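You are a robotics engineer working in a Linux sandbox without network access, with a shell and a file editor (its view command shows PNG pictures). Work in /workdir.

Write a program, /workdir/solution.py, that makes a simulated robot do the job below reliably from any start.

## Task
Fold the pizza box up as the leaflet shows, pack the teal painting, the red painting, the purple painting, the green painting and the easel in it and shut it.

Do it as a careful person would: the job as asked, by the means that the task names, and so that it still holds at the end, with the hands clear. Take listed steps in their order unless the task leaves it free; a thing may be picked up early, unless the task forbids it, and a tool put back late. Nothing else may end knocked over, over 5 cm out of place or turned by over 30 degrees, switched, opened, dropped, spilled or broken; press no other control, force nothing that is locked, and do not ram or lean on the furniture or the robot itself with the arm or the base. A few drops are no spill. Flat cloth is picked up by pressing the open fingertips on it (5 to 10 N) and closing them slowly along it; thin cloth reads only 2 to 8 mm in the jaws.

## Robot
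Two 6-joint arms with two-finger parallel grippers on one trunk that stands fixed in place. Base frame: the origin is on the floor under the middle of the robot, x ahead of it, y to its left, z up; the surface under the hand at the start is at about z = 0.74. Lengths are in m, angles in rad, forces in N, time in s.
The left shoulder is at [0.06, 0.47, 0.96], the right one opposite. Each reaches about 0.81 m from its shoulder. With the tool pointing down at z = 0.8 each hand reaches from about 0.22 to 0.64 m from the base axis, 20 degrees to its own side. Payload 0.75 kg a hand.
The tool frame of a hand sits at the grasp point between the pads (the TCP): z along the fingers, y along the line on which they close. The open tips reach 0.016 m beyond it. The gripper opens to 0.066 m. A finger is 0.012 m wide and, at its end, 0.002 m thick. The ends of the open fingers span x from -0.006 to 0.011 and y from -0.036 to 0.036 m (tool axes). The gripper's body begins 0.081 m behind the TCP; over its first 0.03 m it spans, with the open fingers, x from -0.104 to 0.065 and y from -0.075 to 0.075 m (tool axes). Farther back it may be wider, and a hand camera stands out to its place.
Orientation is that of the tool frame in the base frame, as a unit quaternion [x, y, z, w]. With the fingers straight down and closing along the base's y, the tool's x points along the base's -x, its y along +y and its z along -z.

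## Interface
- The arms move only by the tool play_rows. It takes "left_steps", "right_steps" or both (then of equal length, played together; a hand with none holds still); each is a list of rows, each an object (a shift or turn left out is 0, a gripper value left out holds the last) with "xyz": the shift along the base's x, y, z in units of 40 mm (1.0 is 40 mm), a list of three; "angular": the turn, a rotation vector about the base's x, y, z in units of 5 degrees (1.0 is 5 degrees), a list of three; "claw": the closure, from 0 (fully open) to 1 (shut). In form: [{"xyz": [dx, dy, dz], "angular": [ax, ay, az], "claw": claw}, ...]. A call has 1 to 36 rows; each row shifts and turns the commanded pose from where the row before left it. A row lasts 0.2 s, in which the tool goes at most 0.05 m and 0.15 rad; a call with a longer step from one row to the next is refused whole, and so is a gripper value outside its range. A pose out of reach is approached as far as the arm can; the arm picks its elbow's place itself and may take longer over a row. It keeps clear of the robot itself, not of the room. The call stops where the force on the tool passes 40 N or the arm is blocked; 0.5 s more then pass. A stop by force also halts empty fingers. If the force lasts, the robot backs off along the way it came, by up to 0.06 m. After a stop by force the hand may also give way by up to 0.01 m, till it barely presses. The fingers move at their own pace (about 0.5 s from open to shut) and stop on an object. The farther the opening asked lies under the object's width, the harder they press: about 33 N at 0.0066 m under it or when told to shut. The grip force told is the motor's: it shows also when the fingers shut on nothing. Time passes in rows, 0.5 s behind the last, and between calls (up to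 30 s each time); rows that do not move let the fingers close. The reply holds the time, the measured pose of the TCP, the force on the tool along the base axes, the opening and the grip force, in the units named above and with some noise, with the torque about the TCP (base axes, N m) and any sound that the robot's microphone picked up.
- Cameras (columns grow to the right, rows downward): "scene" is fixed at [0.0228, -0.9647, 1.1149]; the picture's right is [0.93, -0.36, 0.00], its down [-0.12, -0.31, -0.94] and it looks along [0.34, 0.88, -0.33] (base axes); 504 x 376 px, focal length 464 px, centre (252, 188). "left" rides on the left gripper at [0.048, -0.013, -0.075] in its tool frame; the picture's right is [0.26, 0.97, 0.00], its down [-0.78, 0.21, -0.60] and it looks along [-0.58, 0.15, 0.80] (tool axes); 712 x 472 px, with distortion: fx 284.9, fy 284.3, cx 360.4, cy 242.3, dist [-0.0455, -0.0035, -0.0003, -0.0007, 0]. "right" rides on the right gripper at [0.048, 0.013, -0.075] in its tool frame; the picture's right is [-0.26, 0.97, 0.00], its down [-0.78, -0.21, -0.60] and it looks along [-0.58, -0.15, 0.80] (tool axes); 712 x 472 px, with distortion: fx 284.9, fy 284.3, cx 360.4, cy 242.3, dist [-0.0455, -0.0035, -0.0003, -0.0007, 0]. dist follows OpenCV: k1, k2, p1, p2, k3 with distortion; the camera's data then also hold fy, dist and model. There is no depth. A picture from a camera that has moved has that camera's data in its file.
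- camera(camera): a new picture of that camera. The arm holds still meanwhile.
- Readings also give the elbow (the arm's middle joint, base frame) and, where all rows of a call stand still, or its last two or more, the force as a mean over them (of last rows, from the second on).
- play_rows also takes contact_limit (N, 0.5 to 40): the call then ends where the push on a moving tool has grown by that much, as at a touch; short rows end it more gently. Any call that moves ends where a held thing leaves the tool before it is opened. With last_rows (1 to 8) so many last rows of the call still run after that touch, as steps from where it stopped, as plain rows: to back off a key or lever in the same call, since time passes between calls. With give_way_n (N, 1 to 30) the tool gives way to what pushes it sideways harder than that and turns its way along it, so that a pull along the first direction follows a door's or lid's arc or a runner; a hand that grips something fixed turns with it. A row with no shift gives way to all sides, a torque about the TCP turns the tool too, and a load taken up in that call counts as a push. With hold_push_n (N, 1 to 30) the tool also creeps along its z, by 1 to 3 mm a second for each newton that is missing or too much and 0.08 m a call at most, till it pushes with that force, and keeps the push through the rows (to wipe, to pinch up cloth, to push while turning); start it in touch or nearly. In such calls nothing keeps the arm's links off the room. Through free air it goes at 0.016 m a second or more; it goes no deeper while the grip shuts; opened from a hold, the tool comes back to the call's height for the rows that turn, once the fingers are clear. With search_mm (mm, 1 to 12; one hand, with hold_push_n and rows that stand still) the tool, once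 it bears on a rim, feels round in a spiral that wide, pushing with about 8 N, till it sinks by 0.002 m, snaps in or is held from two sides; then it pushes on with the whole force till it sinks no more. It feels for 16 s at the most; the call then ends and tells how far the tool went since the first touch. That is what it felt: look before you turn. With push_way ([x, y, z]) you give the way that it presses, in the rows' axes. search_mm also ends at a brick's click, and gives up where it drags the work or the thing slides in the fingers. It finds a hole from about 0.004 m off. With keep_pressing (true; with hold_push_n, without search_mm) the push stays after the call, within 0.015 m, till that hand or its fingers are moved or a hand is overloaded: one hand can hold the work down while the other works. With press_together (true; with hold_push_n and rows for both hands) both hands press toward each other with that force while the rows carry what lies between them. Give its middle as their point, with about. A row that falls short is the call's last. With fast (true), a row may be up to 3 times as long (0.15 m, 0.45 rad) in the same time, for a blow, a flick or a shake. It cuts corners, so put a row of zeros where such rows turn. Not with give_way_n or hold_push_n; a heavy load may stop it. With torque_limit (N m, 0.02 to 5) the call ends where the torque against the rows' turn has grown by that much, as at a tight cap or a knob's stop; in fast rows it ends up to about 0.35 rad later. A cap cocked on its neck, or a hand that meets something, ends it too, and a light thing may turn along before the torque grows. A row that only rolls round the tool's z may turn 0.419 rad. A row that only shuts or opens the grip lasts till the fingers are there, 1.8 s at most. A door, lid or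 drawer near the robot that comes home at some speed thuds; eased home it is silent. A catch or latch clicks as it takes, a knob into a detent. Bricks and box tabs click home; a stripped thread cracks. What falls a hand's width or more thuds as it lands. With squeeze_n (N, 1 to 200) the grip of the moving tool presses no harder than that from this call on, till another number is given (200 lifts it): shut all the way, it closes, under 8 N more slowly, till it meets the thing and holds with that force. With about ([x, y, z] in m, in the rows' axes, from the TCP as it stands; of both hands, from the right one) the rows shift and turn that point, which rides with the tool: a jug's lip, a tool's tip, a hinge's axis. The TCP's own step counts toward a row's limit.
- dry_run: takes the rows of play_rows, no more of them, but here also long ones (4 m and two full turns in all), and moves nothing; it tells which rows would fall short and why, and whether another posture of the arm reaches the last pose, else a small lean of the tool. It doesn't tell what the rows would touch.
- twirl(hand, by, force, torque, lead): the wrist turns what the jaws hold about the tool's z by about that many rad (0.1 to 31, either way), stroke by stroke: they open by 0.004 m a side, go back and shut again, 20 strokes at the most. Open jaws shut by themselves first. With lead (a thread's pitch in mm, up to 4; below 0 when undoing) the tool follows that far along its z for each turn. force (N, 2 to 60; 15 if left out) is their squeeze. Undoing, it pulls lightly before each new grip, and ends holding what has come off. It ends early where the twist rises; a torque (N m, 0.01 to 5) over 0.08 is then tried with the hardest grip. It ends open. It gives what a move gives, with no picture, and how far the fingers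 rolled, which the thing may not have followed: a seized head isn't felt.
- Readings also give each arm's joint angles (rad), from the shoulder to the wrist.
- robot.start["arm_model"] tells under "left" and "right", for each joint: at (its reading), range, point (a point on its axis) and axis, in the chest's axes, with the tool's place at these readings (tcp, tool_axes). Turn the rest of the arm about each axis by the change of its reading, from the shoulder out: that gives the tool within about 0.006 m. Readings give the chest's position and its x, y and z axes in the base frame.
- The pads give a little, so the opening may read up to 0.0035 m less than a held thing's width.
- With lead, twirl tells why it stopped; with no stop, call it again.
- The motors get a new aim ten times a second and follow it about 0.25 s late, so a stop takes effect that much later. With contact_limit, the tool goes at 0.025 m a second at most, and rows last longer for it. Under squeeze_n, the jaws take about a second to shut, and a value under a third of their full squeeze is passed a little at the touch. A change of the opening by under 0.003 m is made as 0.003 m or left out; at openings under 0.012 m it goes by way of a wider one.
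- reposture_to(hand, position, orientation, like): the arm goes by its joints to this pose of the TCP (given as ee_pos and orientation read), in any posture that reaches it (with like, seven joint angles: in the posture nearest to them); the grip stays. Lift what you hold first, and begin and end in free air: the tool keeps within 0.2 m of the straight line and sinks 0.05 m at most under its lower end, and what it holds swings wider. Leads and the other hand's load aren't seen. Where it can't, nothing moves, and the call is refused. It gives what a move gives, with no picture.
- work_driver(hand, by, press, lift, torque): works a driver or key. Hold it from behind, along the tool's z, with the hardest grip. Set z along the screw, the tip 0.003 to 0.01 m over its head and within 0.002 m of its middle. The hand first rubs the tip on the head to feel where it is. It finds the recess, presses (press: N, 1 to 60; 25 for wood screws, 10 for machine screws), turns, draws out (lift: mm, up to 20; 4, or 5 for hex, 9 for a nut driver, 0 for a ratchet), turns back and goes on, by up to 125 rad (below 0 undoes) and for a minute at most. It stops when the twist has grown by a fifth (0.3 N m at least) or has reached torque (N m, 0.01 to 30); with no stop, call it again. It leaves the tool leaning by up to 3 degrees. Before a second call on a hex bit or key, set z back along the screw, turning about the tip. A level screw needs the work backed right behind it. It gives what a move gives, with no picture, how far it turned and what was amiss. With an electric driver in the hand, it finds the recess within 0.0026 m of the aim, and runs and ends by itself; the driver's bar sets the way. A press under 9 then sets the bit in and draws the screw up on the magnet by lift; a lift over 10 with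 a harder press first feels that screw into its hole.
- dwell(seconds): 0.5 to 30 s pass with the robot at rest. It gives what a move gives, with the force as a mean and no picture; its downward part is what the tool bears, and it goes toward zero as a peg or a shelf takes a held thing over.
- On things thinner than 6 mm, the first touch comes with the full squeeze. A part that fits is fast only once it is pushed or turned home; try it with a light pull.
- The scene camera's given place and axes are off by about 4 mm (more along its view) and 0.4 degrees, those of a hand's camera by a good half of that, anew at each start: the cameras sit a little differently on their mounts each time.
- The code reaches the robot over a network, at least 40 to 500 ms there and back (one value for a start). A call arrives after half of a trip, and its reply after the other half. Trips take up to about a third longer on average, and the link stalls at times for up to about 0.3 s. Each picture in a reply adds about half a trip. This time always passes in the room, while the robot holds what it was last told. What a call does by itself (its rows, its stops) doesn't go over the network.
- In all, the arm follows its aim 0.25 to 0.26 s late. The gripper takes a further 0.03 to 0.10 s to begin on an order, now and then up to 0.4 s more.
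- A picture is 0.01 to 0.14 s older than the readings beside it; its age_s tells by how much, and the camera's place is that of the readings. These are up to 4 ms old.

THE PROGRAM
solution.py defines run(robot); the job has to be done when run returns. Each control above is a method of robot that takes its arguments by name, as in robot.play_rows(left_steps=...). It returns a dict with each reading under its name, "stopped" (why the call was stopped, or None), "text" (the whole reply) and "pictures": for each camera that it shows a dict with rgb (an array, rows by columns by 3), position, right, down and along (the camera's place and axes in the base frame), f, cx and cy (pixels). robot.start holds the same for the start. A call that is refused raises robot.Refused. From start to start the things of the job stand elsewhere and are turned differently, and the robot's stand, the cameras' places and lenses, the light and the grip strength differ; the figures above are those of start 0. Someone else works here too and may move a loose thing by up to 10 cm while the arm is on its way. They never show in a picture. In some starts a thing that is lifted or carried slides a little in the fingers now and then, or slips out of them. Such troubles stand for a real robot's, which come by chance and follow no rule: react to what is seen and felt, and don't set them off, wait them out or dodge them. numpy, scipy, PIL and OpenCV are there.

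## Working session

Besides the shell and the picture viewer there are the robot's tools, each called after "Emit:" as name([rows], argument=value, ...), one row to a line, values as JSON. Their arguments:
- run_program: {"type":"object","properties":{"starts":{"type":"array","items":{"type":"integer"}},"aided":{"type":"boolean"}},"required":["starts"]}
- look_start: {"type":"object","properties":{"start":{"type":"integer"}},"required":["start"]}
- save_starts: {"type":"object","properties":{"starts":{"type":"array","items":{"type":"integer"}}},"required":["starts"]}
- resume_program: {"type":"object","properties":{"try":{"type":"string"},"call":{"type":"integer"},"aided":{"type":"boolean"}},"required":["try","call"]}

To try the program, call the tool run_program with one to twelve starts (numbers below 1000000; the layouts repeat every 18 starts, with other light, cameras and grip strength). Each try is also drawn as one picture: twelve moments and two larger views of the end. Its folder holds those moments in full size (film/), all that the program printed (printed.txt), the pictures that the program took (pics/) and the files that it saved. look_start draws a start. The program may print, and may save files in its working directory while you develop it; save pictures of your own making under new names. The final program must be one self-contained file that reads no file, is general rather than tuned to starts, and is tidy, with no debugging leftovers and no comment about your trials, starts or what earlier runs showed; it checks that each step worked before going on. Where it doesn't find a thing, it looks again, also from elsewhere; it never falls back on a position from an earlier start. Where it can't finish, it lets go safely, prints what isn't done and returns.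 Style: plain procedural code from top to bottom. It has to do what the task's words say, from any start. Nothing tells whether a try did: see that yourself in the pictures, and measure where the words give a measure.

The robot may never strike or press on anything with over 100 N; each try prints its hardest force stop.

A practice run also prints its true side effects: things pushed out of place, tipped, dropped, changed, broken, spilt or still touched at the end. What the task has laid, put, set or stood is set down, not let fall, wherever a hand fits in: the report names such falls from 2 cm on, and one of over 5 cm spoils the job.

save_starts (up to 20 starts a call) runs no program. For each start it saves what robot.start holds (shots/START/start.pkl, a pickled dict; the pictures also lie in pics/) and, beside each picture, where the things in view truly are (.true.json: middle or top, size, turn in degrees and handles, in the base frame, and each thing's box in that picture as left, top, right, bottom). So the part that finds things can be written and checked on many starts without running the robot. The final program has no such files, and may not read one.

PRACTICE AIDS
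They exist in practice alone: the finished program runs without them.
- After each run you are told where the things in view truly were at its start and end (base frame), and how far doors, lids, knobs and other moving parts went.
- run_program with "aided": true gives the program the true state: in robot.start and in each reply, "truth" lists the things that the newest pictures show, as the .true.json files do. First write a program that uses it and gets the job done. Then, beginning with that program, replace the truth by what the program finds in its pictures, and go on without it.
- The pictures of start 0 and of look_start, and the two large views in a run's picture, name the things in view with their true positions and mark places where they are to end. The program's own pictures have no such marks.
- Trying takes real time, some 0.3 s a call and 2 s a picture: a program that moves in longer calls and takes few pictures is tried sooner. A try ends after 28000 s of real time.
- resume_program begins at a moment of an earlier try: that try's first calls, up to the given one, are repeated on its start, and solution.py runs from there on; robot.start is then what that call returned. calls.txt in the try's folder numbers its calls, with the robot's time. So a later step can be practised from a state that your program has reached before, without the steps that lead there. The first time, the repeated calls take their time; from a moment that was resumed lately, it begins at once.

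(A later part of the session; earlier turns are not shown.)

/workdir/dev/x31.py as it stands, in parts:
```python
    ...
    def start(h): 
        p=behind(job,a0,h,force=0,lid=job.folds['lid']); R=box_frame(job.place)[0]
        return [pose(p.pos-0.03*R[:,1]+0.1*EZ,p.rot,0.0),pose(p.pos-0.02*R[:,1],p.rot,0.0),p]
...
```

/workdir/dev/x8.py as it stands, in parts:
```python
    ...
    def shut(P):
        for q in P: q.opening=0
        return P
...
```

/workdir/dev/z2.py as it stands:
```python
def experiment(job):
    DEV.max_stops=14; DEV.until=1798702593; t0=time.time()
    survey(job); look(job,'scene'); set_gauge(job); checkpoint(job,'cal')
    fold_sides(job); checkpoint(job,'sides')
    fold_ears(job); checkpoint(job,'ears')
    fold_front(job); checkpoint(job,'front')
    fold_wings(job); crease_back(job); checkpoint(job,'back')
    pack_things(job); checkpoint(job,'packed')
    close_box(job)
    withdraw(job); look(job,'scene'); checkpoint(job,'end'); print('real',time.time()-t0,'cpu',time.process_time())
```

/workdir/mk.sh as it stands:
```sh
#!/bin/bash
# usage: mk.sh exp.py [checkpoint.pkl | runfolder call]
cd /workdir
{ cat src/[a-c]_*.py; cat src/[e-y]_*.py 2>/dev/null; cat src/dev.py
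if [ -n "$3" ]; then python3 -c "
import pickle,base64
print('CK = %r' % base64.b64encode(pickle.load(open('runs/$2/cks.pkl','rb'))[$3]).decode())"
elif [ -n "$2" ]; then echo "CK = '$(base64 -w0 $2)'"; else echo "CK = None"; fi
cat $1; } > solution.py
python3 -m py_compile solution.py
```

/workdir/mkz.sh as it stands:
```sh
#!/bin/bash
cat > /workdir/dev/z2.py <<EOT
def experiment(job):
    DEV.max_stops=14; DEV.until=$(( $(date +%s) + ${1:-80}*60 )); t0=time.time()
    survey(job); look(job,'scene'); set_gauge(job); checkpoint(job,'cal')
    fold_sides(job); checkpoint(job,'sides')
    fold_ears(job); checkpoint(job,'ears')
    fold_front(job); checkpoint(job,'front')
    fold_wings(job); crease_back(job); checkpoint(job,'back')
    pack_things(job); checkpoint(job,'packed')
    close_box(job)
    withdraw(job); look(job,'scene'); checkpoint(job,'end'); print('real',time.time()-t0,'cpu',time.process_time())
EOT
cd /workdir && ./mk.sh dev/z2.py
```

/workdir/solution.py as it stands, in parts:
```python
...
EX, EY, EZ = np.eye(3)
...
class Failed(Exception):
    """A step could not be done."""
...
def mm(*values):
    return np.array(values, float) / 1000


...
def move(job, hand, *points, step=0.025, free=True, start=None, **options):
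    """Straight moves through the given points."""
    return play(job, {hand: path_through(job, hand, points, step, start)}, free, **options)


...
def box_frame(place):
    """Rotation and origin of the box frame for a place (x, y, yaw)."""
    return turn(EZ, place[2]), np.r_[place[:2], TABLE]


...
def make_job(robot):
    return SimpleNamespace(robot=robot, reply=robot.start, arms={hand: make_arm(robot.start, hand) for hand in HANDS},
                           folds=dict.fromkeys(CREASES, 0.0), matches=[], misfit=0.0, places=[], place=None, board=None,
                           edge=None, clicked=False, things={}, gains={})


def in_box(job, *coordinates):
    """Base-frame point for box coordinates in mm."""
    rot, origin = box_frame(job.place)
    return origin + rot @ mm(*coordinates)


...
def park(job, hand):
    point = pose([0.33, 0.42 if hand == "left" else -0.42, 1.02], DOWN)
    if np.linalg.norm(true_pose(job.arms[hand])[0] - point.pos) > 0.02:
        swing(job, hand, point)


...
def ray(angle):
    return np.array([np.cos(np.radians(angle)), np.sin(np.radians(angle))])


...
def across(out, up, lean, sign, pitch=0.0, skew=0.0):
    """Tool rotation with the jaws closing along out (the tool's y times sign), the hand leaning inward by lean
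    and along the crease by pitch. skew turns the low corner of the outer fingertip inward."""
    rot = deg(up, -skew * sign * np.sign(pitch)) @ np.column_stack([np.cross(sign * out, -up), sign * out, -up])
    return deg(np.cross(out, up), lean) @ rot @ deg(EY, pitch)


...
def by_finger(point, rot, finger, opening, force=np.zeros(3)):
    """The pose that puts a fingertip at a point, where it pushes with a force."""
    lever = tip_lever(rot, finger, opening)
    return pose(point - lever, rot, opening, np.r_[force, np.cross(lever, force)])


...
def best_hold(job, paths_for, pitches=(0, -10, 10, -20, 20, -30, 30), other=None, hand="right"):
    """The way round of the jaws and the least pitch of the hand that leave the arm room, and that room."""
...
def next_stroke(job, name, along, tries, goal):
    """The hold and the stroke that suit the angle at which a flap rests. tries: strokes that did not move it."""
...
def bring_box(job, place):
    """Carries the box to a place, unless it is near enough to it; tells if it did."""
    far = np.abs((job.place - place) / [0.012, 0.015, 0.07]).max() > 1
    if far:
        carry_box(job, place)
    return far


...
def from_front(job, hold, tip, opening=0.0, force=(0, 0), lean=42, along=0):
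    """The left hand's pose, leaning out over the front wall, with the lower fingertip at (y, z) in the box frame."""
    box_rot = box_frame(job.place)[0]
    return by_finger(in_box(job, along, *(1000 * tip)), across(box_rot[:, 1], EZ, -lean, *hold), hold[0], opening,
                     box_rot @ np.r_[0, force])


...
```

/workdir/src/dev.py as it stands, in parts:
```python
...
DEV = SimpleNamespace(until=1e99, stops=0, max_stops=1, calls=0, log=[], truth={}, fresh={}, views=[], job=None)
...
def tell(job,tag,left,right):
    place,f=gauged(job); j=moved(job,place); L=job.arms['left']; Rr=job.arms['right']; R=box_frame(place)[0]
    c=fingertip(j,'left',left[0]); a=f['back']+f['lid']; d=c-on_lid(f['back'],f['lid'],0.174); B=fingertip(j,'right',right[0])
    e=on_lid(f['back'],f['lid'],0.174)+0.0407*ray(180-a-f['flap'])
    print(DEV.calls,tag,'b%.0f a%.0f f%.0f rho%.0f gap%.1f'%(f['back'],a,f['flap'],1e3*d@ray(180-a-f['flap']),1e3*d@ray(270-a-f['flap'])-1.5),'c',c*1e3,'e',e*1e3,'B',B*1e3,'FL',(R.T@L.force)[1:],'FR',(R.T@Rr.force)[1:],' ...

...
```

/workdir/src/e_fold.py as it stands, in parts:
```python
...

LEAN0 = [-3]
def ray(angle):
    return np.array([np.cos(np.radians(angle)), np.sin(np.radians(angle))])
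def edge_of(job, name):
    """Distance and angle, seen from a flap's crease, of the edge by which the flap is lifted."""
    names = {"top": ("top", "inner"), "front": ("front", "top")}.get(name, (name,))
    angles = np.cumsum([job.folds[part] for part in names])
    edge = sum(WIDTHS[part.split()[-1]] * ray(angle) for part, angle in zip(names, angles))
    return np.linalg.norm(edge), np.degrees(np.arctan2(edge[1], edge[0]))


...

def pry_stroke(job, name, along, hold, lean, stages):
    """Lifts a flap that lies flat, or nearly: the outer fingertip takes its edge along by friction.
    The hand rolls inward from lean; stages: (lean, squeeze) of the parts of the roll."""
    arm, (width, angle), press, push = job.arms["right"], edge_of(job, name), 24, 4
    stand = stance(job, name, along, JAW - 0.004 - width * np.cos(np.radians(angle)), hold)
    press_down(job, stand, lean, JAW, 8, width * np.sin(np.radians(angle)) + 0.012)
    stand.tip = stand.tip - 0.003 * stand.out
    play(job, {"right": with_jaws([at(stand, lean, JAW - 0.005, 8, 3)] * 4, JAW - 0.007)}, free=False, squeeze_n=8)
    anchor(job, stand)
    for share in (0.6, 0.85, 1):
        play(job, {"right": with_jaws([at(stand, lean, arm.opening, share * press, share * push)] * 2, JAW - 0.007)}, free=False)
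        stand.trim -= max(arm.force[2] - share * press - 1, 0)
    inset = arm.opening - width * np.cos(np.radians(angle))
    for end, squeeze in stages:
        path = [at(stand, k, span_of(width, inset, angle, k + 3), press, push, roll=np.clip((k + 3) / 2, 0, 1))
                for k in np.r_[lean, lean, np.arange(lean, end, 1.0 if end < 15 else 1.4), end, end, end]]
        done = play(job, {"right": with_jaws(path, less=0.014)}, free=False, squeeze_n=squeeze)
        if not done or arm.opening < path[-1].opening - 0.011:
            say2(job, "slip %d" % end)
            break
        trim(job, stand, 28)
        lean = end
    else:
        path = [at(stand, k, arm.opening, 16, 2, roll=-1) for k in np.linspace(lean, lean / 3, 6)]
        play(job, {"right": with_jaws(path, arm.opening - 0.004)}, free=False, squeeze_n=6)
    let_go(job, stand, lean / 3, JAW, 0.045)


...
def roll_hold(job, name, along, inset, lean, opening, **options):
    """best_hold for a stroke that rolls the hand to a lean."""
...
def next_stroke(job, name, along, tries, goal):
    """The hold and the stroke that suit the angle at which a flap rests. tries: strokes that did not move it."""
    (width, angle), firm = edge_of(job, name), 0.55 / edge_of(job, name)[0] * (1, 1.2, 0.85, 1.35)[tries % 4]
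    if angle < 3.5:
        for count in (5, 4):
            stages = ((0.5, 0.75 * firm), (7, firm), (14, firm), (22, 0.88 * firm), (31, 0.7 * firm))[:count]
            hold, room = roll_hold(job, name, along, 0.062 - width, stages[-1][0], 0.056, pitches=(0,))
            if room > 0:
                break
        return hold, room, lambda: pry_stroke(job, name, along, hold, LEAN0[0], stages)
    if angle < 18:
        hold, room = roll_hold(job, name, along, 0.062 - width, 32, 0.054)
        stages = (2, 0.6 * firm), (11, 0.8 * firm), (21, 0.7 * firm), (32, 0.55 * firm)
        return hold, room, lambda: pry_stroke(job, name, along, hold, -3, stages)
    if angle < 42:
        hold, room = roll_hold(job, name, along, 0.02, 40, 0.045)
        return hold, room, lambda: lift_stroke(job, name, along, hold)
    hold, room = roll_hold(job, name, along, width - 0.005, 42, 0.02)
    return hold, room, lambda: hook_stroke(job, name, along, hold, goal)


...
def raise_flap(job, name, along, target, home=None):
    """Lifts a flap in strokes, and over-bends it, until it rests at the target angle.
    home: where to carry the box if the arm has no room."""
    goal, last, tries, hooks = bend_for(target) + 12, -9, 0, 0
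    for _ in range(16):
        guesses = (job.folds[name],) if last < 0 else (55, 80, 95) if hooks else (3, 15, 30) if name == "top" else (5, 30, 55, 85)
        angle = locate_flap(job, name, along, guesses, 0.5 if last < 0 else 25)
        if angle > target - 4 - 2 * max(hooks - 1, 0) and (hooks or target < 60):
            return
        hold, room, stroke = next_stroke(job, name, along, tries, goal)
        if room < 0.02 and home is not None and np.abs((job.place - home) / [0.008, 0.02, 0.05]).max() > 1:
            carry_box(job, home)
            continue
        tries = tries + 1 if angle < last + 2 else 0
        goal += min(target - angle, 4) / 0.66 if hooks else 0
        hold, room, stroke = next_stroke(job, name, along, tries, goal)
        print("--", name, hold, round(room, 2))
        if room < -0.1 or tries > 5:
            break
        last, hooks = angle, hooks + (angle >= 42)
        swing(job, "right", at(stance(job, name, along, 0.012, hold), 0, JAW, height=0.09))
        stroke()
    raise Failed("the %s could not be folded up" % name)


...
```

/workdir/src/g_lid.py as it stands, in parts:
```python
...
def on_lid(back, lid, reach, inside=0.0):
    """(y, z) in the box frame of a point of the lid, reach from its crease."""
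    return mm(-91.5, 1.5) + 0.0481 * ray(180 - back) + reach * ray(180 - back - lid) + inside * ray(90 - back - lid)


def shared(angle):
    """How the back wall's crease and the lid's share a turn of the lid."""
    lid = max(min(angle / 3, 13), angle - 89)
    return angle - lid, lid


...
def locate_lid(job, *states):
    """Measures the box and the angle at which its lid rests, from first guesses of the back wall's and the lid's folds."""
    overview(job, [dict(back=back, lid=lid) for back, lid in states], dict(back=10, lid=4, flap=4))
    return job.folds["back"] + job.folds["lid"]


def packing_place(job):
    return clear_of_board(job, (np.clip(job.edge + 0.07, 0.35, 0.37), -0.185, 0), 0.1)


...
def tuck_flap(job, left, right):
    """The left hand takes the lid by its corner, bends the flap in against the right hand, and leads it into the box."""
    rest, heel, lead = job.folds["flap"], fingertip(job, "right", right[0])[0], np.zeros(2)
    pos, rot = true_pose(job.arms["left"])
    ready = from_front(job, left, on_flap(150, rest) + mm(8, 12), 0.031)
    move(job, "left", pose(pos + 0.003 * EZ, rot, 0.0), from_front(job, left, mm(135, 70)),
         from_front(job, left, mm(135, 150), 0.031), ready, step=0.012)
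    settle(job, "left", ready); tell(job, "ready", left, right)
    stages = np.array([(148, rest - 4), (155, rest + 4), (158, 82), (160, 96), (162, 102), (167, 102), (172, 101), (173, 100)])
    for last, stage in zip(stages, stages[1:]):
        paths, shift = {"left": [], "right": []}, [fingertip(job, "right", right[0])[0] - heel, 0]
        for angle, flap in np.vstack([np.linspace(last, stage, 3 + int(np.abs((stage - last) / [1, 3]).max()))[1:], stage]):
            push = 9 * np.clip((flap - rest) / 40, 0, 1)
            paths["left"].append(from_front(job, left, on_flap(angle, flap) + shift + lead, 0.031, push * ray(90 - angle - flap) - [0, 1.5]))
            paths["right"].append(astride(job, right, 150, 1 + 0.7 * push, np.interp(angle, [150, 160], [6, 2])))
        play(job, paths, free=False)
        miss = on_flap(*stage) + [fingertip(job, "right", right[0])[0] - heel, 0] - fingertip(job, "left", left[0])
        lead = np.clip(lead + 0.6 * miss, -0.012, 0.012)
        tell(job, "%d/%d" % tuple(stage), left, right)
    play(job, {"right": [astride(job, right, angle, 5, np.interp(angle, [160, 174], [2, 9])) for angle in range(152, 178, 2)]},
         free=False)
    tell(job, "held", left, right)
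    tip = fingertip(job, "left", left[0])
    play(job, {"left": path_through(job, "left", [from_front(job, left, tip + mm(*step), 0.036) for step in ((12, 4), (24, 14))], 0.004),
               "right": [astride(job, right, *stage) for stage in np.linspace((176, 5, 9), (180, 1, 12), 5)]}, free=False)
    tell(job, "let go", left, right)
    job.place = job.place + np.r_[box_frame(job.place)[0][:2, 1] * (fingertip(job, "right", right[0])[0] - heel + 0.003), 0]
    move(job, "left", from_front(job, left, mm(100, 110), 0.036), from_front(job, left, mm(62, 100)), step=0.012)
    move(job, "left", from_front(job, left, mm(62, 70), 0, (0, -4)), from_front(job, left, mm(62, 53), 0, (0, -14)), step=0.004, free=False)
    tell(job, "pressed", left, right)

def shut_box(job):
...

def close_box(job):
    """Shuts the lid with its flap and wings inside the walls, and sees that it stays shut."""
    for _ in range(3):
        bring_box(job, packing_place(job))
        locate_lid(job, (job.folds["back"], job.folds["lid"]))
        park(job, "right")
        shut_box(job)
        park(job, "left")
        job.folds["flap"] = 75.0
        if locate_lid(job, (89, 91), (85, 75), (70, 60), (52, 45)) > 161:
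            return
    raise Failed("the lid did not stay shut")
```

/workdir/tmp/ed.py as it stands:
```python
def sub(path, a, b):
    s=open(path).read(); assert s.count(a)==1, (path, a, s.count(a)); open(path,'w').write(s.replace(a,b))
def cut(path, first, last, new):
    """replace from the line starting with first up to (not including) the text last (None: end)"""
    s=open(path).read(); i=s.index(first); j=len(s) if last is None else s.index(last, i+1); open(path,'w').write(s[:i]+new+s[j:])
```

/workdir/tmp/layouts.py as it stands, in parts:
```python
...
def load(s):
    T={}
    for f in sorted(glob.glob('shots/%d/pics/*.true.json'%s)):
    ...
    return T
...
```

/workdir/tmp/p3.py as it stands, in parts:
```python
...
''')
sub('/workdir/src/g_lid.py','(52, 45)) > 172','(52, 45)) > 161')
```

```bash
cd /workdir && cat runs/105*/dev.txt
```

```text
124 locate 398 -246 y-2 err [ 0.8 -1.2 -0.1] n153 s0.92 d1.1 
CHECKPOINT placed call 129 t 346 386 -181 y4 t0 | s84,0 fe-9,0 be-9,0
(1, 0) 0.1260726385067009
133 down l-2.87 t0.0 s1.42 op65.0 g0.0 F 1 14 T 0.30 in -21.9 0.13 out 43.1 -3.12
137 pressed l-2.46 t0.0 s1.88 op59.8 g1.0 F -0 22 T 0.98 in -19.0 -0.88 out 40.8 -3.45
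138 e0.5 q10 l0.23 t4.0 s2.03 op56.7 g9.9 F 8 19 T -0.74 in -18.8 -1.02 out 37.9 -0.80
139 e4.0 q14 l3.72 t9.1 s1.96 op56.4 g12.1 F 7 19 T -0.88 in -18.8 -1.00 out 37.5 2.66
140 e6.0 q14 l5.67 t11.9 s1.95 op56.4 g11.2 F 10 26 T -0.96 in -19.2 -1.10 out 36.9 4.48
141 e8.0 q14 l7.53 t14.2 s1.39 op56.2 g11.1 F 12 29 T -1.05 in -19.0 -0.83 out 36.7 6.54
142 e10.0 q14 l8.83 t0.1 s-9.61 op44.7 g0.3 F 5 19 T -0.56 in -18.4 -0.67 out 25.7 6.20
144 rest l2.86 t0.1 s-46.82 op64.0 g0.0 F 1 -6 T -0.20 in -19.6 42.51 out 44.3 45.70
(1, 0) 0.12027166973353567
149 down l-2.61 t0.1 s1.56 op64.0 g0.1 F -1 2 T -0.17 in -20.1 -0.29 out 43.9 -3.21
153 pressed l-2.78 t0.1 s2.21 op59.8 g0.1 F 2 21 T 0.48 in -21.2 -0.72 out 38.6 -3.62
154 e0.5 q12 l0.64 t4.7 s1.87 op55.9 g12.8 F 7 16 T -0.70 in -17.9 -0.80 out 38.0 -0.17
155 e4.0 q17 l4.05 t9.5 s1.75 op55.4 g16.2 F 15 28 T -0.84 in -18.0 -0.80 out 37.2 3.11
156 e6.0 q17 l5.51 t11.5 s1.65 op55.1 g15.5 F 14 19 T -0.71 in -17.9 -0.78 out 36.9 4.51
157 e8.0 q17 l7.13 t13.9 s1.57 op55.1 g15.2 F 14 20 T -0.77 in -18.2 -0.71 out 36.4 6.14
158 e10.0 q17 l9.17 t16.6 s1.71 op54.9 g14.7 F 13 24 T -0.80 in -17.7 -0.96 out 36.5 7.79
159 e14.0 q17 l12.99 t22.1 s1.42 op54.3 g14.5 F 15 26 T -0.73 in -17.7 -0.66 out 35.2 11.54
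160 e22.0 q15 l20.85 t33.1 s1.12 op53.0 g10.8 F 15 25 T -0.57 in -17.9 -0.63 out 31.6 18.24
161 e31.0 q11 l30.22 t46.0 s0.30 op51.0 g10.2 F 7 27 T 0.14 in -18.0 -0.02 out 26.0 25.65
163 rest l10.73 t19.4 s-44.41 op65.8 g0.1 F 1 -7 T -0.17 in -23.0 45.36 out 41.7 57.61
```

```bash
cd /workdir/tmp && python3 - <<'EOT'
from ed import *
e='/workdir/src/e_fold.py'
sub(e,'LEAN0 = [-3]\n','')
sub(e,'''def pry_stroke(job, name, along, hold, lean, stages):
    """Lifts a flap that lies flat, or nearly: the outer fingertip takes its edge along by friction.
    The hand rolls inward from lean; stages: (lean, squeeze) of the parts of the roll."""
    arm, (width, angle), press, push = job.arms["right"], edge_of(job, name), 24, 4
''','''def pry_stroke(job, name, along, hold, stages):
    """Lifts a flap that lies flat, or nearly: the outer fingertip takes its edge along by friction, as the hand
    rolls inward. stages: for each part of the roll its last lean, the squeeze and the inward push."""
    arm, (width, angle), lean, press = job.arms["right"], edge_of(job, name), -3, 24
''')
sub(e,'share * press, share * push)]','share * press, share * 4)]')
sub(e,'    for end, squeeze in stages:\n','    for end, squeeze, push in stages:\n')
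cut(e,'    (width, angle), firm = edge_of(job, name), 0.55','    if angle < 42:','''    (width, angle), effort = edge_of(job, name), (1, 1.18, 0.8, 1.35)[tries % 4]
    if angle < 18:
        shares = (((0.5, 0.65), (7, 1), (14, 1), (22, 0.8), (31, 0.55)) if angle < 3.5
                  else ((2, 0.5), (11, 0.7), (21, 0.62), (32, 0.45)))
        stages = [(lean, share * effort * 0.7 / width, max(11 * share * effort - 4.5, 4)) for lean, share in shares]
        for part in (stages, stages[:-1]):
            hold, room = roll_hold(job, name, along, 0.062 - width, part[-1][0], 0.055, **({"pitches": (0,)} if angle < 3.5 else {}))
            if room > 0:
                break
        return hold, room, lambda: pry_stroke(job, name, along, hold, part)
''')
sub(e,'if room < -0.1 or tries > 5:','if room < -0.1 or tries > 8:')
sub(e,'for _ in range(16):\n        guesses','for _ in range(20):\n        guesses')
EOT
sed -n '/^def next_stroke/,/^def moved/p' ../src/e_fold.py; grep -E "ready|/|held|let go|pressed|off|STOP|overview" ../runs/095_start22/dev.txt | tail -32 | cut -c1-200
```

```text
def next_stroke(job, name, along, tries, goal):
    """The hold and the stroke that suit the angle at which a flap rests. tries: strokes that did not move it."""
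    (width, angle), effort = edge_of(job, name), (1, 1.18, 0.8, 1.35)[tries % 4]
    if angle < 18:
        shares = (((0.5, 0.65), (7, 1), (14, 1), (22, 0.8), (31, 0.55)) if angle < 3.5
                  else ((2, 0.5), (11, 0.7), (21, 0.62), (32, 0.45)))
        stages = [(lean, share * effort * 0.7 / width, max(11 * share * effort - 4.5, 4)) for lean, share in shares]
        for part in (stages, stages[:-1]):
            hold, room = roll_hold(job, name, along, 0.062 - width, part[-1][0], 0.055, **({"pitches": (0,)} if angle < 3.5 else {}))
            if room > 0:
                break
        return hold, room, lambda: pry_stroke(job, name, along, hold, part)
    if angle < 42:
        hold, room = roll_hold(job, name, along, 0.02, 40, 0.045)
        return hold, room, lambda: lift_stroke(job, name, along, hold)
    hold, room = roll_hold(job, name, along, width - 0.005, 42, 0.02)
    return hold, room, lambda: hook_stroke(job, name, along, hold, goal)


def moved(job, place, **folds):
534 locate 404 -171 y7 err [ 1.2  0.2 -0.3] n244 s0.95 d0.5 nw 95/95
538 overview 404 -171 y7 err [ 0.8 -0.1 -0. ] n288 s0.81 d0.5 
545 locate 385 -180 y4 err [-0.3  0.3 -0.2] n50 s0.98 d2.4 f -0/0
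547 overview 386 -180 y4 err [ 1.5 -0.  -0.1] n249 s0.82 d0.5 f 0/0
565 locate 385 -176 y4 err [-0.2  0.4 -0.2] n48 s0.98 d2.3 f 17/20
567 overview 387 -176 y4 err [ 1.8 -0.   0. ] n248 s0.82 d0.5 f 20/20
578 locate 384 -177 y4 err [-0.9  0.1 -0.2] n44 s0.86 d3.3 f 46/45
580 overview 386 -176 y4 err [ 1.3  0.2 -0.1] n269 s0.83 d0.5 f 45/45
589 overview 352 -188 y0 err [ 1.8  0.3 -0.1] n264 s0.87 d0.5 b -1/-0 l 1/0 f 44/45
605 overview 350 -187 y-0 err [ 1.3  0.7 -0.1] n226 s0.85 d0.5 b 19/20 l 9/8 f 45/44
619 overview 351 -187 y-0 err [1.5 0.7 0. ] n231 s0.86 d0.5 b 33/35 l 11/8 f 43/44
824 overview 350 -187 y0 err [1.1 0.3 0. ] n232 s0.86 d0.5 b 33/35 l 12/8 f 43/44
841 ready b90 a150 f44 rho22 gap12.5 c [ 84.6 144. ] e [ 99.5 125.7] B [-95.7  33.9] FL [6.7 1. ] FR [-1.5  2.9] box [-1.4  1.7] t 0
842 155/47 b90 a155 f49 rho18 gap0.9 c [ 84.2 117. ] e [104.3 105.5] B [-95.2  33.4] FL [-0.7  4.4] FR [0.  2.9] box [-1.4  1.5] t 0
843 158/82 b87 a160 f75 rho17 gap0.5 c [81.  95.7] e [92.9 75.5] B [-96.7  34.3] FL [13.5  4.4] FR [-4.7 -3.4] box [0.1 2.8] t 0
844 160/96 b86 a164 f66 rho5 gap0.5 c [76.7 95.2] e [98.2 66.1] B [-97.4  34.2] FL [11.3  5.7] FR [-8.4 -2.7] box [5.2 0.3] t 0
845 162/102 b86 a167 f66 rho5 gap0.5 c [79.4 85.2] e [99.1 55.3] B [-97.2  34.1] FL [23.5  4.9] FR [-10.   -1.6] box [10.1 -3.7] t 0
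846 167/102 b87 a171 f63 rho4 gap0.9 c [82.2 73.6] e [101.3  42.7] B [-96.9  33.9] FL [13.1  6.8] FR [-13.4  -0.7] box [17.7 -8.9] t 0
847 172/101 b90 a177 f33 rho-43 gap-24.1 c [34.6 60.1] e [117.9  37.6] B [-95.9  35.3] FL [5.4 3.5] FR [-1.3 -1.8] box [15.2  4.5] t 0
848 173/100 b90 a178 f27 rho-44 gap-19.9 c [34.7 58.4] e [119.9  40.1] B [-124.2   35.8] FL [-9.   2.8] FR [-0.7 -2.5] box [11.9 35.4] t 0
849 held b91 a178 f25 rho-45 gap-18.7 c [35.1 58.1] e [120.4  40.7] B [-132.1   29.7] FL [-6.7  3.3] FR [-4.7  7.1] box [12.2 36.2] t 0
850 let go b91 a178 f24 rho-32 gap6.2 c [56.4 75.1] e [120.7  41.2] B [-133.3   33.5] FL [-9.9 -5.8] FR [-8.5 18.5] box [13.  37.7] t 0
852 pressed b90 a179 f-1 rho-54 gap1.9 c [28.1 53.9] e [122.8  53.7] B [-134.1   33.1] FL [ 7.3 20.6] FR [-8.4 17.3] box [13.2 34.3] t 0
855 off b81 a142 f9 rho-12 gap4.9 c [ 25.3 155.7] e [ 74.4 175.2] B [-163.7  114.9] FL [-5.9 -4.5] FR [ 1.1 -5.3] box [13.5 34.7] t 0
858 overview 365 -146 y-11 err [ 0.5  0.6 -0.1] n262 s0.88 d0.6 b 50/52 l 58/55 f 71/15
862 overview 365 -148 y-11 err [ 0.7 -1.2 -0.1] n205 s0.65 d0.5 
864 overview 365 -149 y-11 err [ 0.6 -1.6 -0. ] n354 s0.63 d0.3 
  STOP 867 stopped in row 3 (right hand): the force on the tool passed its limit at 44 N (the reading
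872 overview 360 -162 y-13 err [ -1.7 -12.6  -0.3] n179 s0.56 d0.5 
874 overview 362 -155 y-13 err [ 0.2 -5.4 -0.2] n193 s0.35 d0.4 
876 overview 362 -155 y-13 err [ 0.1 -5.6 -0.1] n219 s0.31 d0.5 
878 overview 363 -150 y-13 err [ 1.3 -0.3 -0.2] n354 s0.40 d0.4 
```

```bash
cd /workdir; for r in runs/095_*; do echo $r; grep -E "^[0-9]+ (1[5-7][0-9]/|held|let go)" $r/dev.txt | sed -E 's/ c \[[^]]*\]//; s/ B \[[^]]*\]//' | cut -c1-130 | head -8; done 2>/dev/null | head -80
```

```text
runs/095_start19
839 155/59 b90 a156 f62 rho20 gap0.4 e [98.9 96.4] FL [-0.8  5.4] FR [1.3 2.8] box [-1.   0.6] t 0
840 158/82 b89 a160 f78 rho20 gap-0.2 e [92.9 76. ] FL [12.8  3.4] FR [-1.8 -0.3] box [-1.   0.4] t 0
841 160/96 b85 a156 f101 rho26 gap-0.9 e [72.3 80.9] FL [11.1  3.7] FR [-3.2 -1.4] box [0.3 3.7] t 0
842 162/102 b85 a158 f108 rho26 gap-1.0 e [68.  74.8] FL [10.3  4.1] FR [-3.1 -2.5] box [0.3 3.7] t 0
843 167/102 b86 a163 f111 rho26 gap-1.3 e [68.1 60.9] FL [1.5 4.7] FR [-4.9 -1.2] box [0.3 3.1] t 0
844 172/101 b86 a169 f110 rho24 gap-1.6 e [70.3 42.2] FL [2.  3.8] FR [-4.   0.1] box [0.1 3.5] t 0
845 173/100 b88 a171 f108 rho24 gap-1.7 e [72.1 36.8] FL [-2.4  2.6] FR [-2.2 -1. ] box [-0.8  3.9] t 0
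847 held b88 a176 f109 rho13 gap-1.7 e [70. 23.] FL [4.5 1.3] FR [-7.9 15.8] box [0.  3.9] t 0
runs/095_start22
842 155/47 b90 a155 f49 rho18 gap0.9 e [104.3 105.5] FL [-0.7  4.4] FR [0.  2.9] box [-1.4  1.5] t 0
843 158/82 b87 a160 f75 rho17 gap0.5 e [92.9 75.5] FL [13.5  4.4] FR [-4.7 -3.4] box [0.1 2.8] t 0
844 160/96 b86 a164 f66 rho5 gap0.5 e [98.2 66.1] FL [11.3  5.7] FR [-8.4 -2.7] box [5.2 0.3] t 0
845 162/102 b86 a167 f66 rho5 gap0.5 e [99.1 55.3] FL [23.5  4.9] FR [-10.   -1.6] box [10.1 -3.7] t 0
846 167/102 b87 a171 f63 rho4 gap0.9 e [101.3  42.7] FL [13.1  6.8] FR [-13.4  -0.7] box [17.7 -8.9] t 0
847 172/101 b90 a177 f33 rho-43 gap-24.1 e [117.9  37.6] FL [5.4 3.5] FR [-1.3 -1.8] box [15.2  4.5] t 0
848 173/100 b90 a178 f27 rho-44 gap-19.9 e [119.9  40.1] FL [-9.   2.8] FR [-0.7 -2.5] box [11.9 35.4] t 0
849 held b91 a178 f25 rho-45 gap-18.7 e [120.4  40.7] FL [-6.7  3.3] FR [-4.7  7.1] box [12.2 36.2] t 0
runs/095_start27
838 155/46 b90 a155 f54 rho21 gap0.2 e [101.4 103.7] FL [-2.  4.] FR [0.5 0.1] box [-1.5  1.3] t 0
839 158/82 b89 a159 f81 rho21 gap-0.7 e [90.  77.3] FL [11.6  3.7] FR [-4.4  0.8] box [-0.8  1.9] t 0
840 160/96 b85 a158 f94 rho21 gap-0.9 e [78.5 74.7] FL [14.1  4.1] FR [-5.8 -0.8] box [1.  3.7] t 0
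841 162/102 b85 a160 f106 rho21 gap-1.0 e [70.8 69.5] FL [12.1  3.6] FR [-4.9 -1.2] box [2.5 3.4] t 0
842 167/102 b86 a164 f115 rho22 gap-1.3 e [66.  56.4] FL [3. 5.] FR [-4.8 -0.3] box [3.2 3.1] t 0
843 172/101 b87 a171 f114 rho22 gap-1.3 e [66.9 37.7] FL [4.9 4.7] FR [-4.1 -1.3] box [1.7 2.8] t 0
844 173/100 b87 a172 f111 rho22 gap-1.3 e [68.8 34.1] FL [1.1 2.7] FR [-4.  -0.6] box [1.2 3. ] t 0
845 held b90 a175 f112 rho16 gap-1.4 e [70.6 25.8] FL [3.  3.4] FR [-7.9 12.9] box [ 0.4 -0.3] t 0
runs/095_start30
runs/095_start33
runs/095_start35
runs/095_start41
973 155/57 b90 a155 f66 rho19 gap-1.0 e [97.6 95.9] FL [-1.2  3.8] FR [-0.8  2.5] box [-2.1  2.3] t 0
974 158/82 b90 a159 f82 rho19 gap-0.5 e [90.2 77. ] FL [13.5  3.6] FR [-2.9 -0.1] box [-1.4  2.5] t 0
975 160/96 b85 a155 f104 rho30 gap-0.1 e [68.8 84.1] FL [8.4 3.8] FR [-3.7  1.2] box [-0.4  6.4] t 0
976 162/102 b84 a155 f110 rho31 gap0.2 e [65.  81.5] FL [1.8 4.8] FR [-3.6  0.4] box [0.1 6.6] t 0
977 167/102 b86 a162 f114 rho31 gap0.3 e [65.8 63.9] FL [1.5 5.9] FR [-3.7  0.5] box [0.1 6.3] t 0
978 172/101 b86 a168 f113 rho28 gap0.8 e [68.  44.5] FL [6.3 4.7] FR [-2.9  0.6] box [-0.5  6.4] t 0
979 173/100 b86 a169 f112 rho28 gap0.4 e [68.4 42.8] FL [0.2 3.7] FR [-3.2  1.2] box [-0.5  6.5] t 0
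981 held b88 a180 f87 rho-2 gap-1.6 e [82.4  7.7] FL [-0.8  0.3] FR [-3.7  3.2] box [0.7 1.8] t 0
runs/095_start44
890 155/40 b90 a154 f58 rho22 gap1.6 e [100.3 103.5] FL [1.3 3.9] FR [0.1 3. ] box [-4.1  2. ] t 0
891 158/82 b90 a158 f93 rho21 gap0.9 e [83.  75.7] FL [12.2  3.8] FR [-4.  -1.8] box [-4.5  4.8] t 0
892 160/96 b86 a155 f101 rho28 gap1.3 e [73.2 82.7] FL [6.3 4.4] FR [-3.1 -1.8] box [-3.7  6.4] t 0
893 162/102 b85 a158 f107 rho27 gap1.1 e [69.4 73.2] FL [13.2  3.1] FR [-4.  -1.9] box [-2.9  6.9] t 0
894 167/102 b86 a162 f116 rho27 gap0.9 e [64.8 62.9] FL [1.6 4.9] FR [-3.2 -1.8] box [-1.4  6.8] t 0
895 172/101 b86 a170 f113 rho25 gap0.7 e [67.7 41.5] FL [6.4 5.7] FR [-3.3 -1.9] box [-2.   6.3] t 0
896 173/100 b86 a170 f113 rho25 gap0.8 e [67.8 40.4] FL [1.9 4.5] FR [-4.1 -1.1] box [-1.6  6.1] t 0
898 held b87 a176 f114 rho14 gap0.6 e [66.1 24.5] FL [1.8 0.3] FR [-7.  14.2] box [-1.8  5.7] t 0
runs/095_start46
811 155/48 b89 a156 f49 rho17 gap0.7 e [103.7 102.2] FL [-0.9  3.2] FR [0.3 1.6] box [-1.3  2.7] t 0
812 158/82 b85 a160 f69 rho17 gap0.0 e [94.8 77.1] FL [13.   3.2] FR [-3.5 -0.6] box [-0.2  2.6] t 0
813 160/96 b85 a160 f90 rho15 gap-0.2 e [82.3 70.5] FL [12.5  4.4] FR [-6.4 -2.2] box [3.  1.2] t 0
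814 162/102 b85 a158 f107 rho27 gap-0.6 e [68.9 74. ] FL [14.7  4.4] FR [-5.3 -1.5] box [2.9 1.8] t 0
815 167/102 b86 a162 f116 rho27 gap-0.6 e [64.9 62.6] FL [1.3 5.2] FR [-4.6 -0.7] box [2.9 1.5] t 0
816 172/101 b86 a169 f113 rho26 gap-0.7 e [67.9 42.9] FL [5.7 4.3] FR [-4.4 -1.8] box [1.3 1.8] t 0
817 173/100 b86 a170 f112 rho26 gap-0.7 e [68.3 39.1] FL [-0.6  2. ] FR [-3.3 -1.4] box [0.4 2.7] t 0
819 held b90 a175 f113 rho17 gap-0.5 e [68.6 25.9] FL [ 0.9 -0.7] FR [-6.7 15.5] box [1.4 1.8] t 0
runs/095_start49
891 155/61 b90 a156 f66 rho18 gap0.9 e [97.2 94. ] FL [0.7 3. ] FR [1.2 0.6] box [-1.8  2.2] t 0
892 158/82 b89 a160 f82 rho18 gap0.8 e [90.4 73.5] FL [10.7  4.2] FR [-2.6  1.1] box [-1.8  1.9] t 0
893 160/96 b85 a156 f103 rho27 gap0.8 e [70.7 80.2] FL [11.8  4.3] FR [-3.5 -1.5] box [-0.8  4.9] t 0
894 162/102 b85 a158 f114 rho28 gap0.9 e [63.9 75. ] FL [9.1 4.5] FR [-3.6 -1.9] box [-0.8  4.8] t 0
895 167/102 b86 a162 f119 rho28 gap0.7 e [62.8 63. ] FL [2.9 5. ] FR [-2.3 -0.7] box [-0.5  4.4] t 0
896 172/101 b86 a169 f117 rho26 gap0.5 e [64.8 44.5] FL [1.3 4.4] FR [-3.1 -1.1] box [-0.8  4.8] t 0
897 173/100 b87 a170 f116 rho26 gap0.5 e [66.1 40.5] FL [-1.8  3.6] FR [-2.8 -1.6] box [-1.3  5.2] t 0
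899 held b90 a176 f126 rho16 gap-0.1 e [60.9 28.4] FL [1.8 0.1] FR [-7.6 16.4] box [-1.2  5.3] t 0
runs/095_start50
runs/095_start52
800 155/49 b90 a156 f50 rho20 gap2.3 e [104.9 101.5] FL [0.7 3.5] FR [-2.2  3.5] box [-1.1 -0.2] t 0
801 158/82 b85 a160 f75 rho19 gap1.2 e [91.4 76.7] FL [11.6  3. ] FR [-3.4 -1.8] box [0.5 1.7] t 0
802 160/96 b85 a159 f97 rho18 gap0.8 e [77.1 71.5] FL [14.3  4.4] FR [-4.6 -2.1] box [2.7 1.6] t 0
803 162/102 b85 a161 f108 rho18 gap0.3 e [70.  64.2] FL [14.2  4.3] FR [-4.4 -2.1] box [3.9 1.3] t 0
804 167/102 b86 a166 f119 rho18 gap-0.4 e [63.6 52.5] FL [5.1 4.7] FR [-4.7 -1.8] box [4.9 0.7] t 0
805 172/101 b87 a172 f118 rho18 gap-0.8 e [64.1 34.9] FL [4.2 3.3] FR [-4.9 -1.4] box [3.6 0.6] t 0
806 173/100 b87 a174 f112 rho18 gap-0.5 e [67.8 29.7] FL [0.4 2.9] FR [-3.1 -1.4] box [2.6 0.7] t 0
807 held b90 a175 f117 rho15 gap-0.8 e [66.7 27.1] FL [5.1 3.6] FR [-9.3 15.5] box [ 1.6 -1.5] t 0
```

```bash
cd /workdir; for r in runs/095_*; do grep -E "overview" $r/dev.txt | tail -1 | cut -c1-150; done; cd tmp; python3 - <<'EOT'
from ed import *
g='/workdir/src/g_lid.py'
sub(g,'''        lead = np.clip(lead + 0.6 * miss, -0.012, 0.012)
        tell(job, "%d/%d" % tuple(stage), left, right)
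''','''        lead = np.clip(lead + 0.6 * miss, -0.012, 0.012)
        tell(job, "%d/%d" % tuple(stage) + " m%.0f" % (1e3 * np.linalg.norm(miss)), left, right)
        if np.linalg.norm(miss) > 0.025 or force_abort(job, stage):
            move(job, "left", from_front(job, left, mm(140, 110), 0.031), step=0.006, free=False)
            return
''')
sub(g,'''bends the flap in against the right hand, and leads it into the box."""''','''bends the flap in against the right hand, and leads it into the box.
    If its finger slides off the flap, it backs away."""''')
cut(g,'def close_box(job):',None,'''def close_box(job):
    """Shuts the lid with its flap and wings inside the walls, and sees that it stays shut."""
    bring_box(job, packing_place(job))
    locate_lid(job, (job.folds["back"], job.folds["lid"]))
    for _ in range(4):
        park(job, "right")
        shut_box(job)
        park(job, "left")
        if locate_lid(job, (89, 91), (85, 75), (70, 60), (52, 52)) > 161:
            return
    raise Failed("the lid did not stay shut")
''')
open('/workdir/src/dev.py','a').write('''
DEV.aborts=0
def force_abort(job, stage):
    if DEV.aborts and stage[0]==162:
        DEV.aborts-=1; print("FORCED ABORT"); return True
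    return False
''')
EOT
cd /workdir && ./mkz.sh && cd tmp && cat > ll.py <<'EOT'
import sys,pickle
sys.path.insert(0,'/workdir')
import solution as S
from solution import *
print=S._print
for s in (0,3,7,15):
    st=pickle.load(open('/workdir/shots/%d/start.pkl'%s,'rb')); job=make_job(SimpleNamespace(start=st))
    for x,y in ((0.35,-0.185),(0.367,-0.185),(0.35,-0.21)):
      out=[]
      for flap in (45,60,68,75):
        job.place=np.array([x,y,0]); o=-box_frame(job.place)[0][:,1]
        def grip(angle, hold, opening, reach=0.018):
            point = on_lid(*shared(angle), 0.174) + reach * ray(180 - angle - flap)
            return by_finger(in_box(job, 0, *(1000 * point)), across(o, EZ, flap - 90 + 0.95 * angle, *hold), 0, opening)
        hold,room=best_hold(job, lambda hold: [grip(0, hold, 0, 0.08)] + [grip(a, hold, 0) for a in np.linspace(0, 74, 5)])
        out.append((flap,hold,round(room,2)))
      job.place=np.array([0.385,y+0.005,np.radians(4)]); job.folds['flap']=45
      print(s,x,y,out,next_stroke(job,'flap',0,0,120)[:2])
EOT
python3 ll.py
```

```text
856 overview 349 -177 y1 err [ 0.2  0.2 -0.3] n175 s0.85 d0.6 b 86/88 l 85/95 f 75/85
878 overview 363 -150 y-13 err [ 1.3 -0.3 -0.2] n354 s0.40 d0.4 
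854 overview 349 -179 y-1 err [ 0.3 -0.1 -0.5] n202 s0.88 d0.5 b 86/88 l 85/95 f 75/85
565 overview 350 -176 y-5 err [ 1.2  0.3 -0.2] n338 s0.93 d0.5 fw 102/100
631 overview 349 -182 y1 err [-0.7  1.3  0.6] n170 s0.79 d1.4 b 30/34 l 10/6 f 47/49
783 overview 346 -178 y1 err [-0.6  1.4  0.6] n239 s0.75 d0.7 
990 overview 350 -179 y-1 err [ 0.8 -0.8 -0.4] n196 s0.99 d0.6 b 84/88 l 92/95 f 55/85
907 overview 357 -174 y-1 err [ 7.   0.5 -0. ] n141 s0.81 d0.6 b 83/88 l 91/95 f 75/85
828 overview 349 -179 y-1 err [ 0.7 -0.7  0. ] n186 s0.99 d0.6 b 86/88 l 92/95 f 75/85
908 overview 353 -174 y2 err [ 1.7 -0.5 -0.3] n129 s0.70 d0.7 b 86/88 l 92/94 f 75/86
793 overview 348 -180 y1 err [-0.8  1.2  0.3] n279 s0.75 d0.6 
816 overview 353 -183 y0 err [ 0.9 -0.5 -0.3] n207 s0.86 d0.5 b 86/88 l 85/95 f 75/85
0 0.35 -0.185 [(45, (-1, 0), 0.5), (60, (-1, 0), 0.5), (68, (-1, 0), np.float64(0.42)), (75, (-1, 0), np.float64(0.35))] ((-1, 0), np.float64(0.4401489418734924))
0 0.367 -0.185 [(45, (-1, 0), 0.5), (60, (-1, 0), 0.5), (68, (-1, 0), np.float64(0.42)), (75, (-1, 0), np.float64(0.35))] ((-1, 0), np.float64(0.4401489418734924))
0 0.35 -0.21 [(45, (-1, 0), 0.5), (60, (-1, 0), 0.5), (68, (-1, 0), np.float64(0.46)), (75, (-1, 0), np.float64(0.39))] ((-1, 0), np.float64(0.43984339111612525))
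3 0.35 -0.185 [(45, (-1, 0), 0.5), (60, (-1, 0), 0.5), (68, (-1, 0), np.float64(0.42)), (75, (-1, 0), np.float64(0.35))] ((-1, 0), np.float64(0.4403929903514471))
3 0.367 -0.185 [(45, (-1, 0), 0.5), (60, (-1, 0), np.float64(0.5)), (68, (-1, 0), np.float64(0.42)), (75, (-1, 0), np.float64(0.34))] ((-1, 0), np.float64(0.4403929903514471))
3 0.35 -0.21 [(45, (-1, 0), 0.5), (60, (-1, 0), 0.5), (68, (-1, 0), np.float64(0.46)), (75, (-1, 0), np.float64(0.39))] ((-1, 0), np.float64(0.44003495895299827))
7 0.35 -0.185 [(45, (-1, 0), 0.5), (60, (-1, 0), 0.5), (68, (-1, 0), np.float64(0.42)), (75, (-1, 0), np.float64(0.35))] ((-1, 0), np.float64(0.4396957281201628))
7 0.367 -0.185 [(45, (-1, 0), 0.5), (60, (-1, 0), 0.5), (68, (-1, 0), np.float64(0.42)), (75, (-1, 0), np.float64(0.35))] ((-1, 0), np.float64(0.4396957281201628))
7 0.35 -0.21 [(45, (-1, 0), 0.5), (60, (-1, 0), 0.5), (68, (-1, 0), np.float64(0.46)), (75, (-1, 0), np.float64(0.39))] ((-1, 0), np.float64(0.4393823695274748))
15 0.35 -0.185 [(45, (-1, 0), 0.5), (60, (-1, 0), 0.5), (68, (-1, 0), np.float64(0.42)), (75, (-1, 0), np.float64(0.35))] ((-1, 0), np.float64(0.44007901421923756))
15 0.367 -0.185 [(45, (-1, 0), 0.5), (60, (-1, 0), 0.5), (68, (-1, 0), np.float64(0.42)), (75, (-1, 0), np.float64(0.35))] ((-1, 0), np.float64(0.44007901421923756))
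15 0.35 -0.21 [(45, (-1, 0), 0.5), (60, (-1, 0), 0.5), (68, (-1, 0), np.float64(0.46)), (75, (-1, 0), np.float64(0.39))] ((-1, 0), np.float64(0.4397616212527433))
```

```bash
cd /workdir && sed -i 's/^    close_box(job)$/    DEV.aborts=int(job.robot.start["left_ee_pos"][0]*1e4)%3==0; close_box(job)/' mkz.sh && ./mkz.sh 85 && tail -12 solution.py
```

```text
    return False
CK = None
def experiment(job):
    DEV.max_stops=14; DEV.until=1798703932; t0=time.time()
    survey(job); look(job,'scene'); set_gauge(job); checkpoint(job,'cal')
    fold_sides(job); checkpoint(job,'sides')
    fold_ears(job); checkpoint(job,'ears')
    fold_front(job); checkpoint(job,'front')
    fold_wings(job); crease_back(job); checkpoint(job,'back')
    pack_things(job); checkpoint(job,'packed')
    DEV.aborts=int(job.robot.start["left_ee_pos"][0]*1e4)%3==0; close_box(job)
    withdraw(job); look(job,'scene'); checkpoint(job,'end'); print('real',time.time()-t0,'cpu',time.process_time())
```

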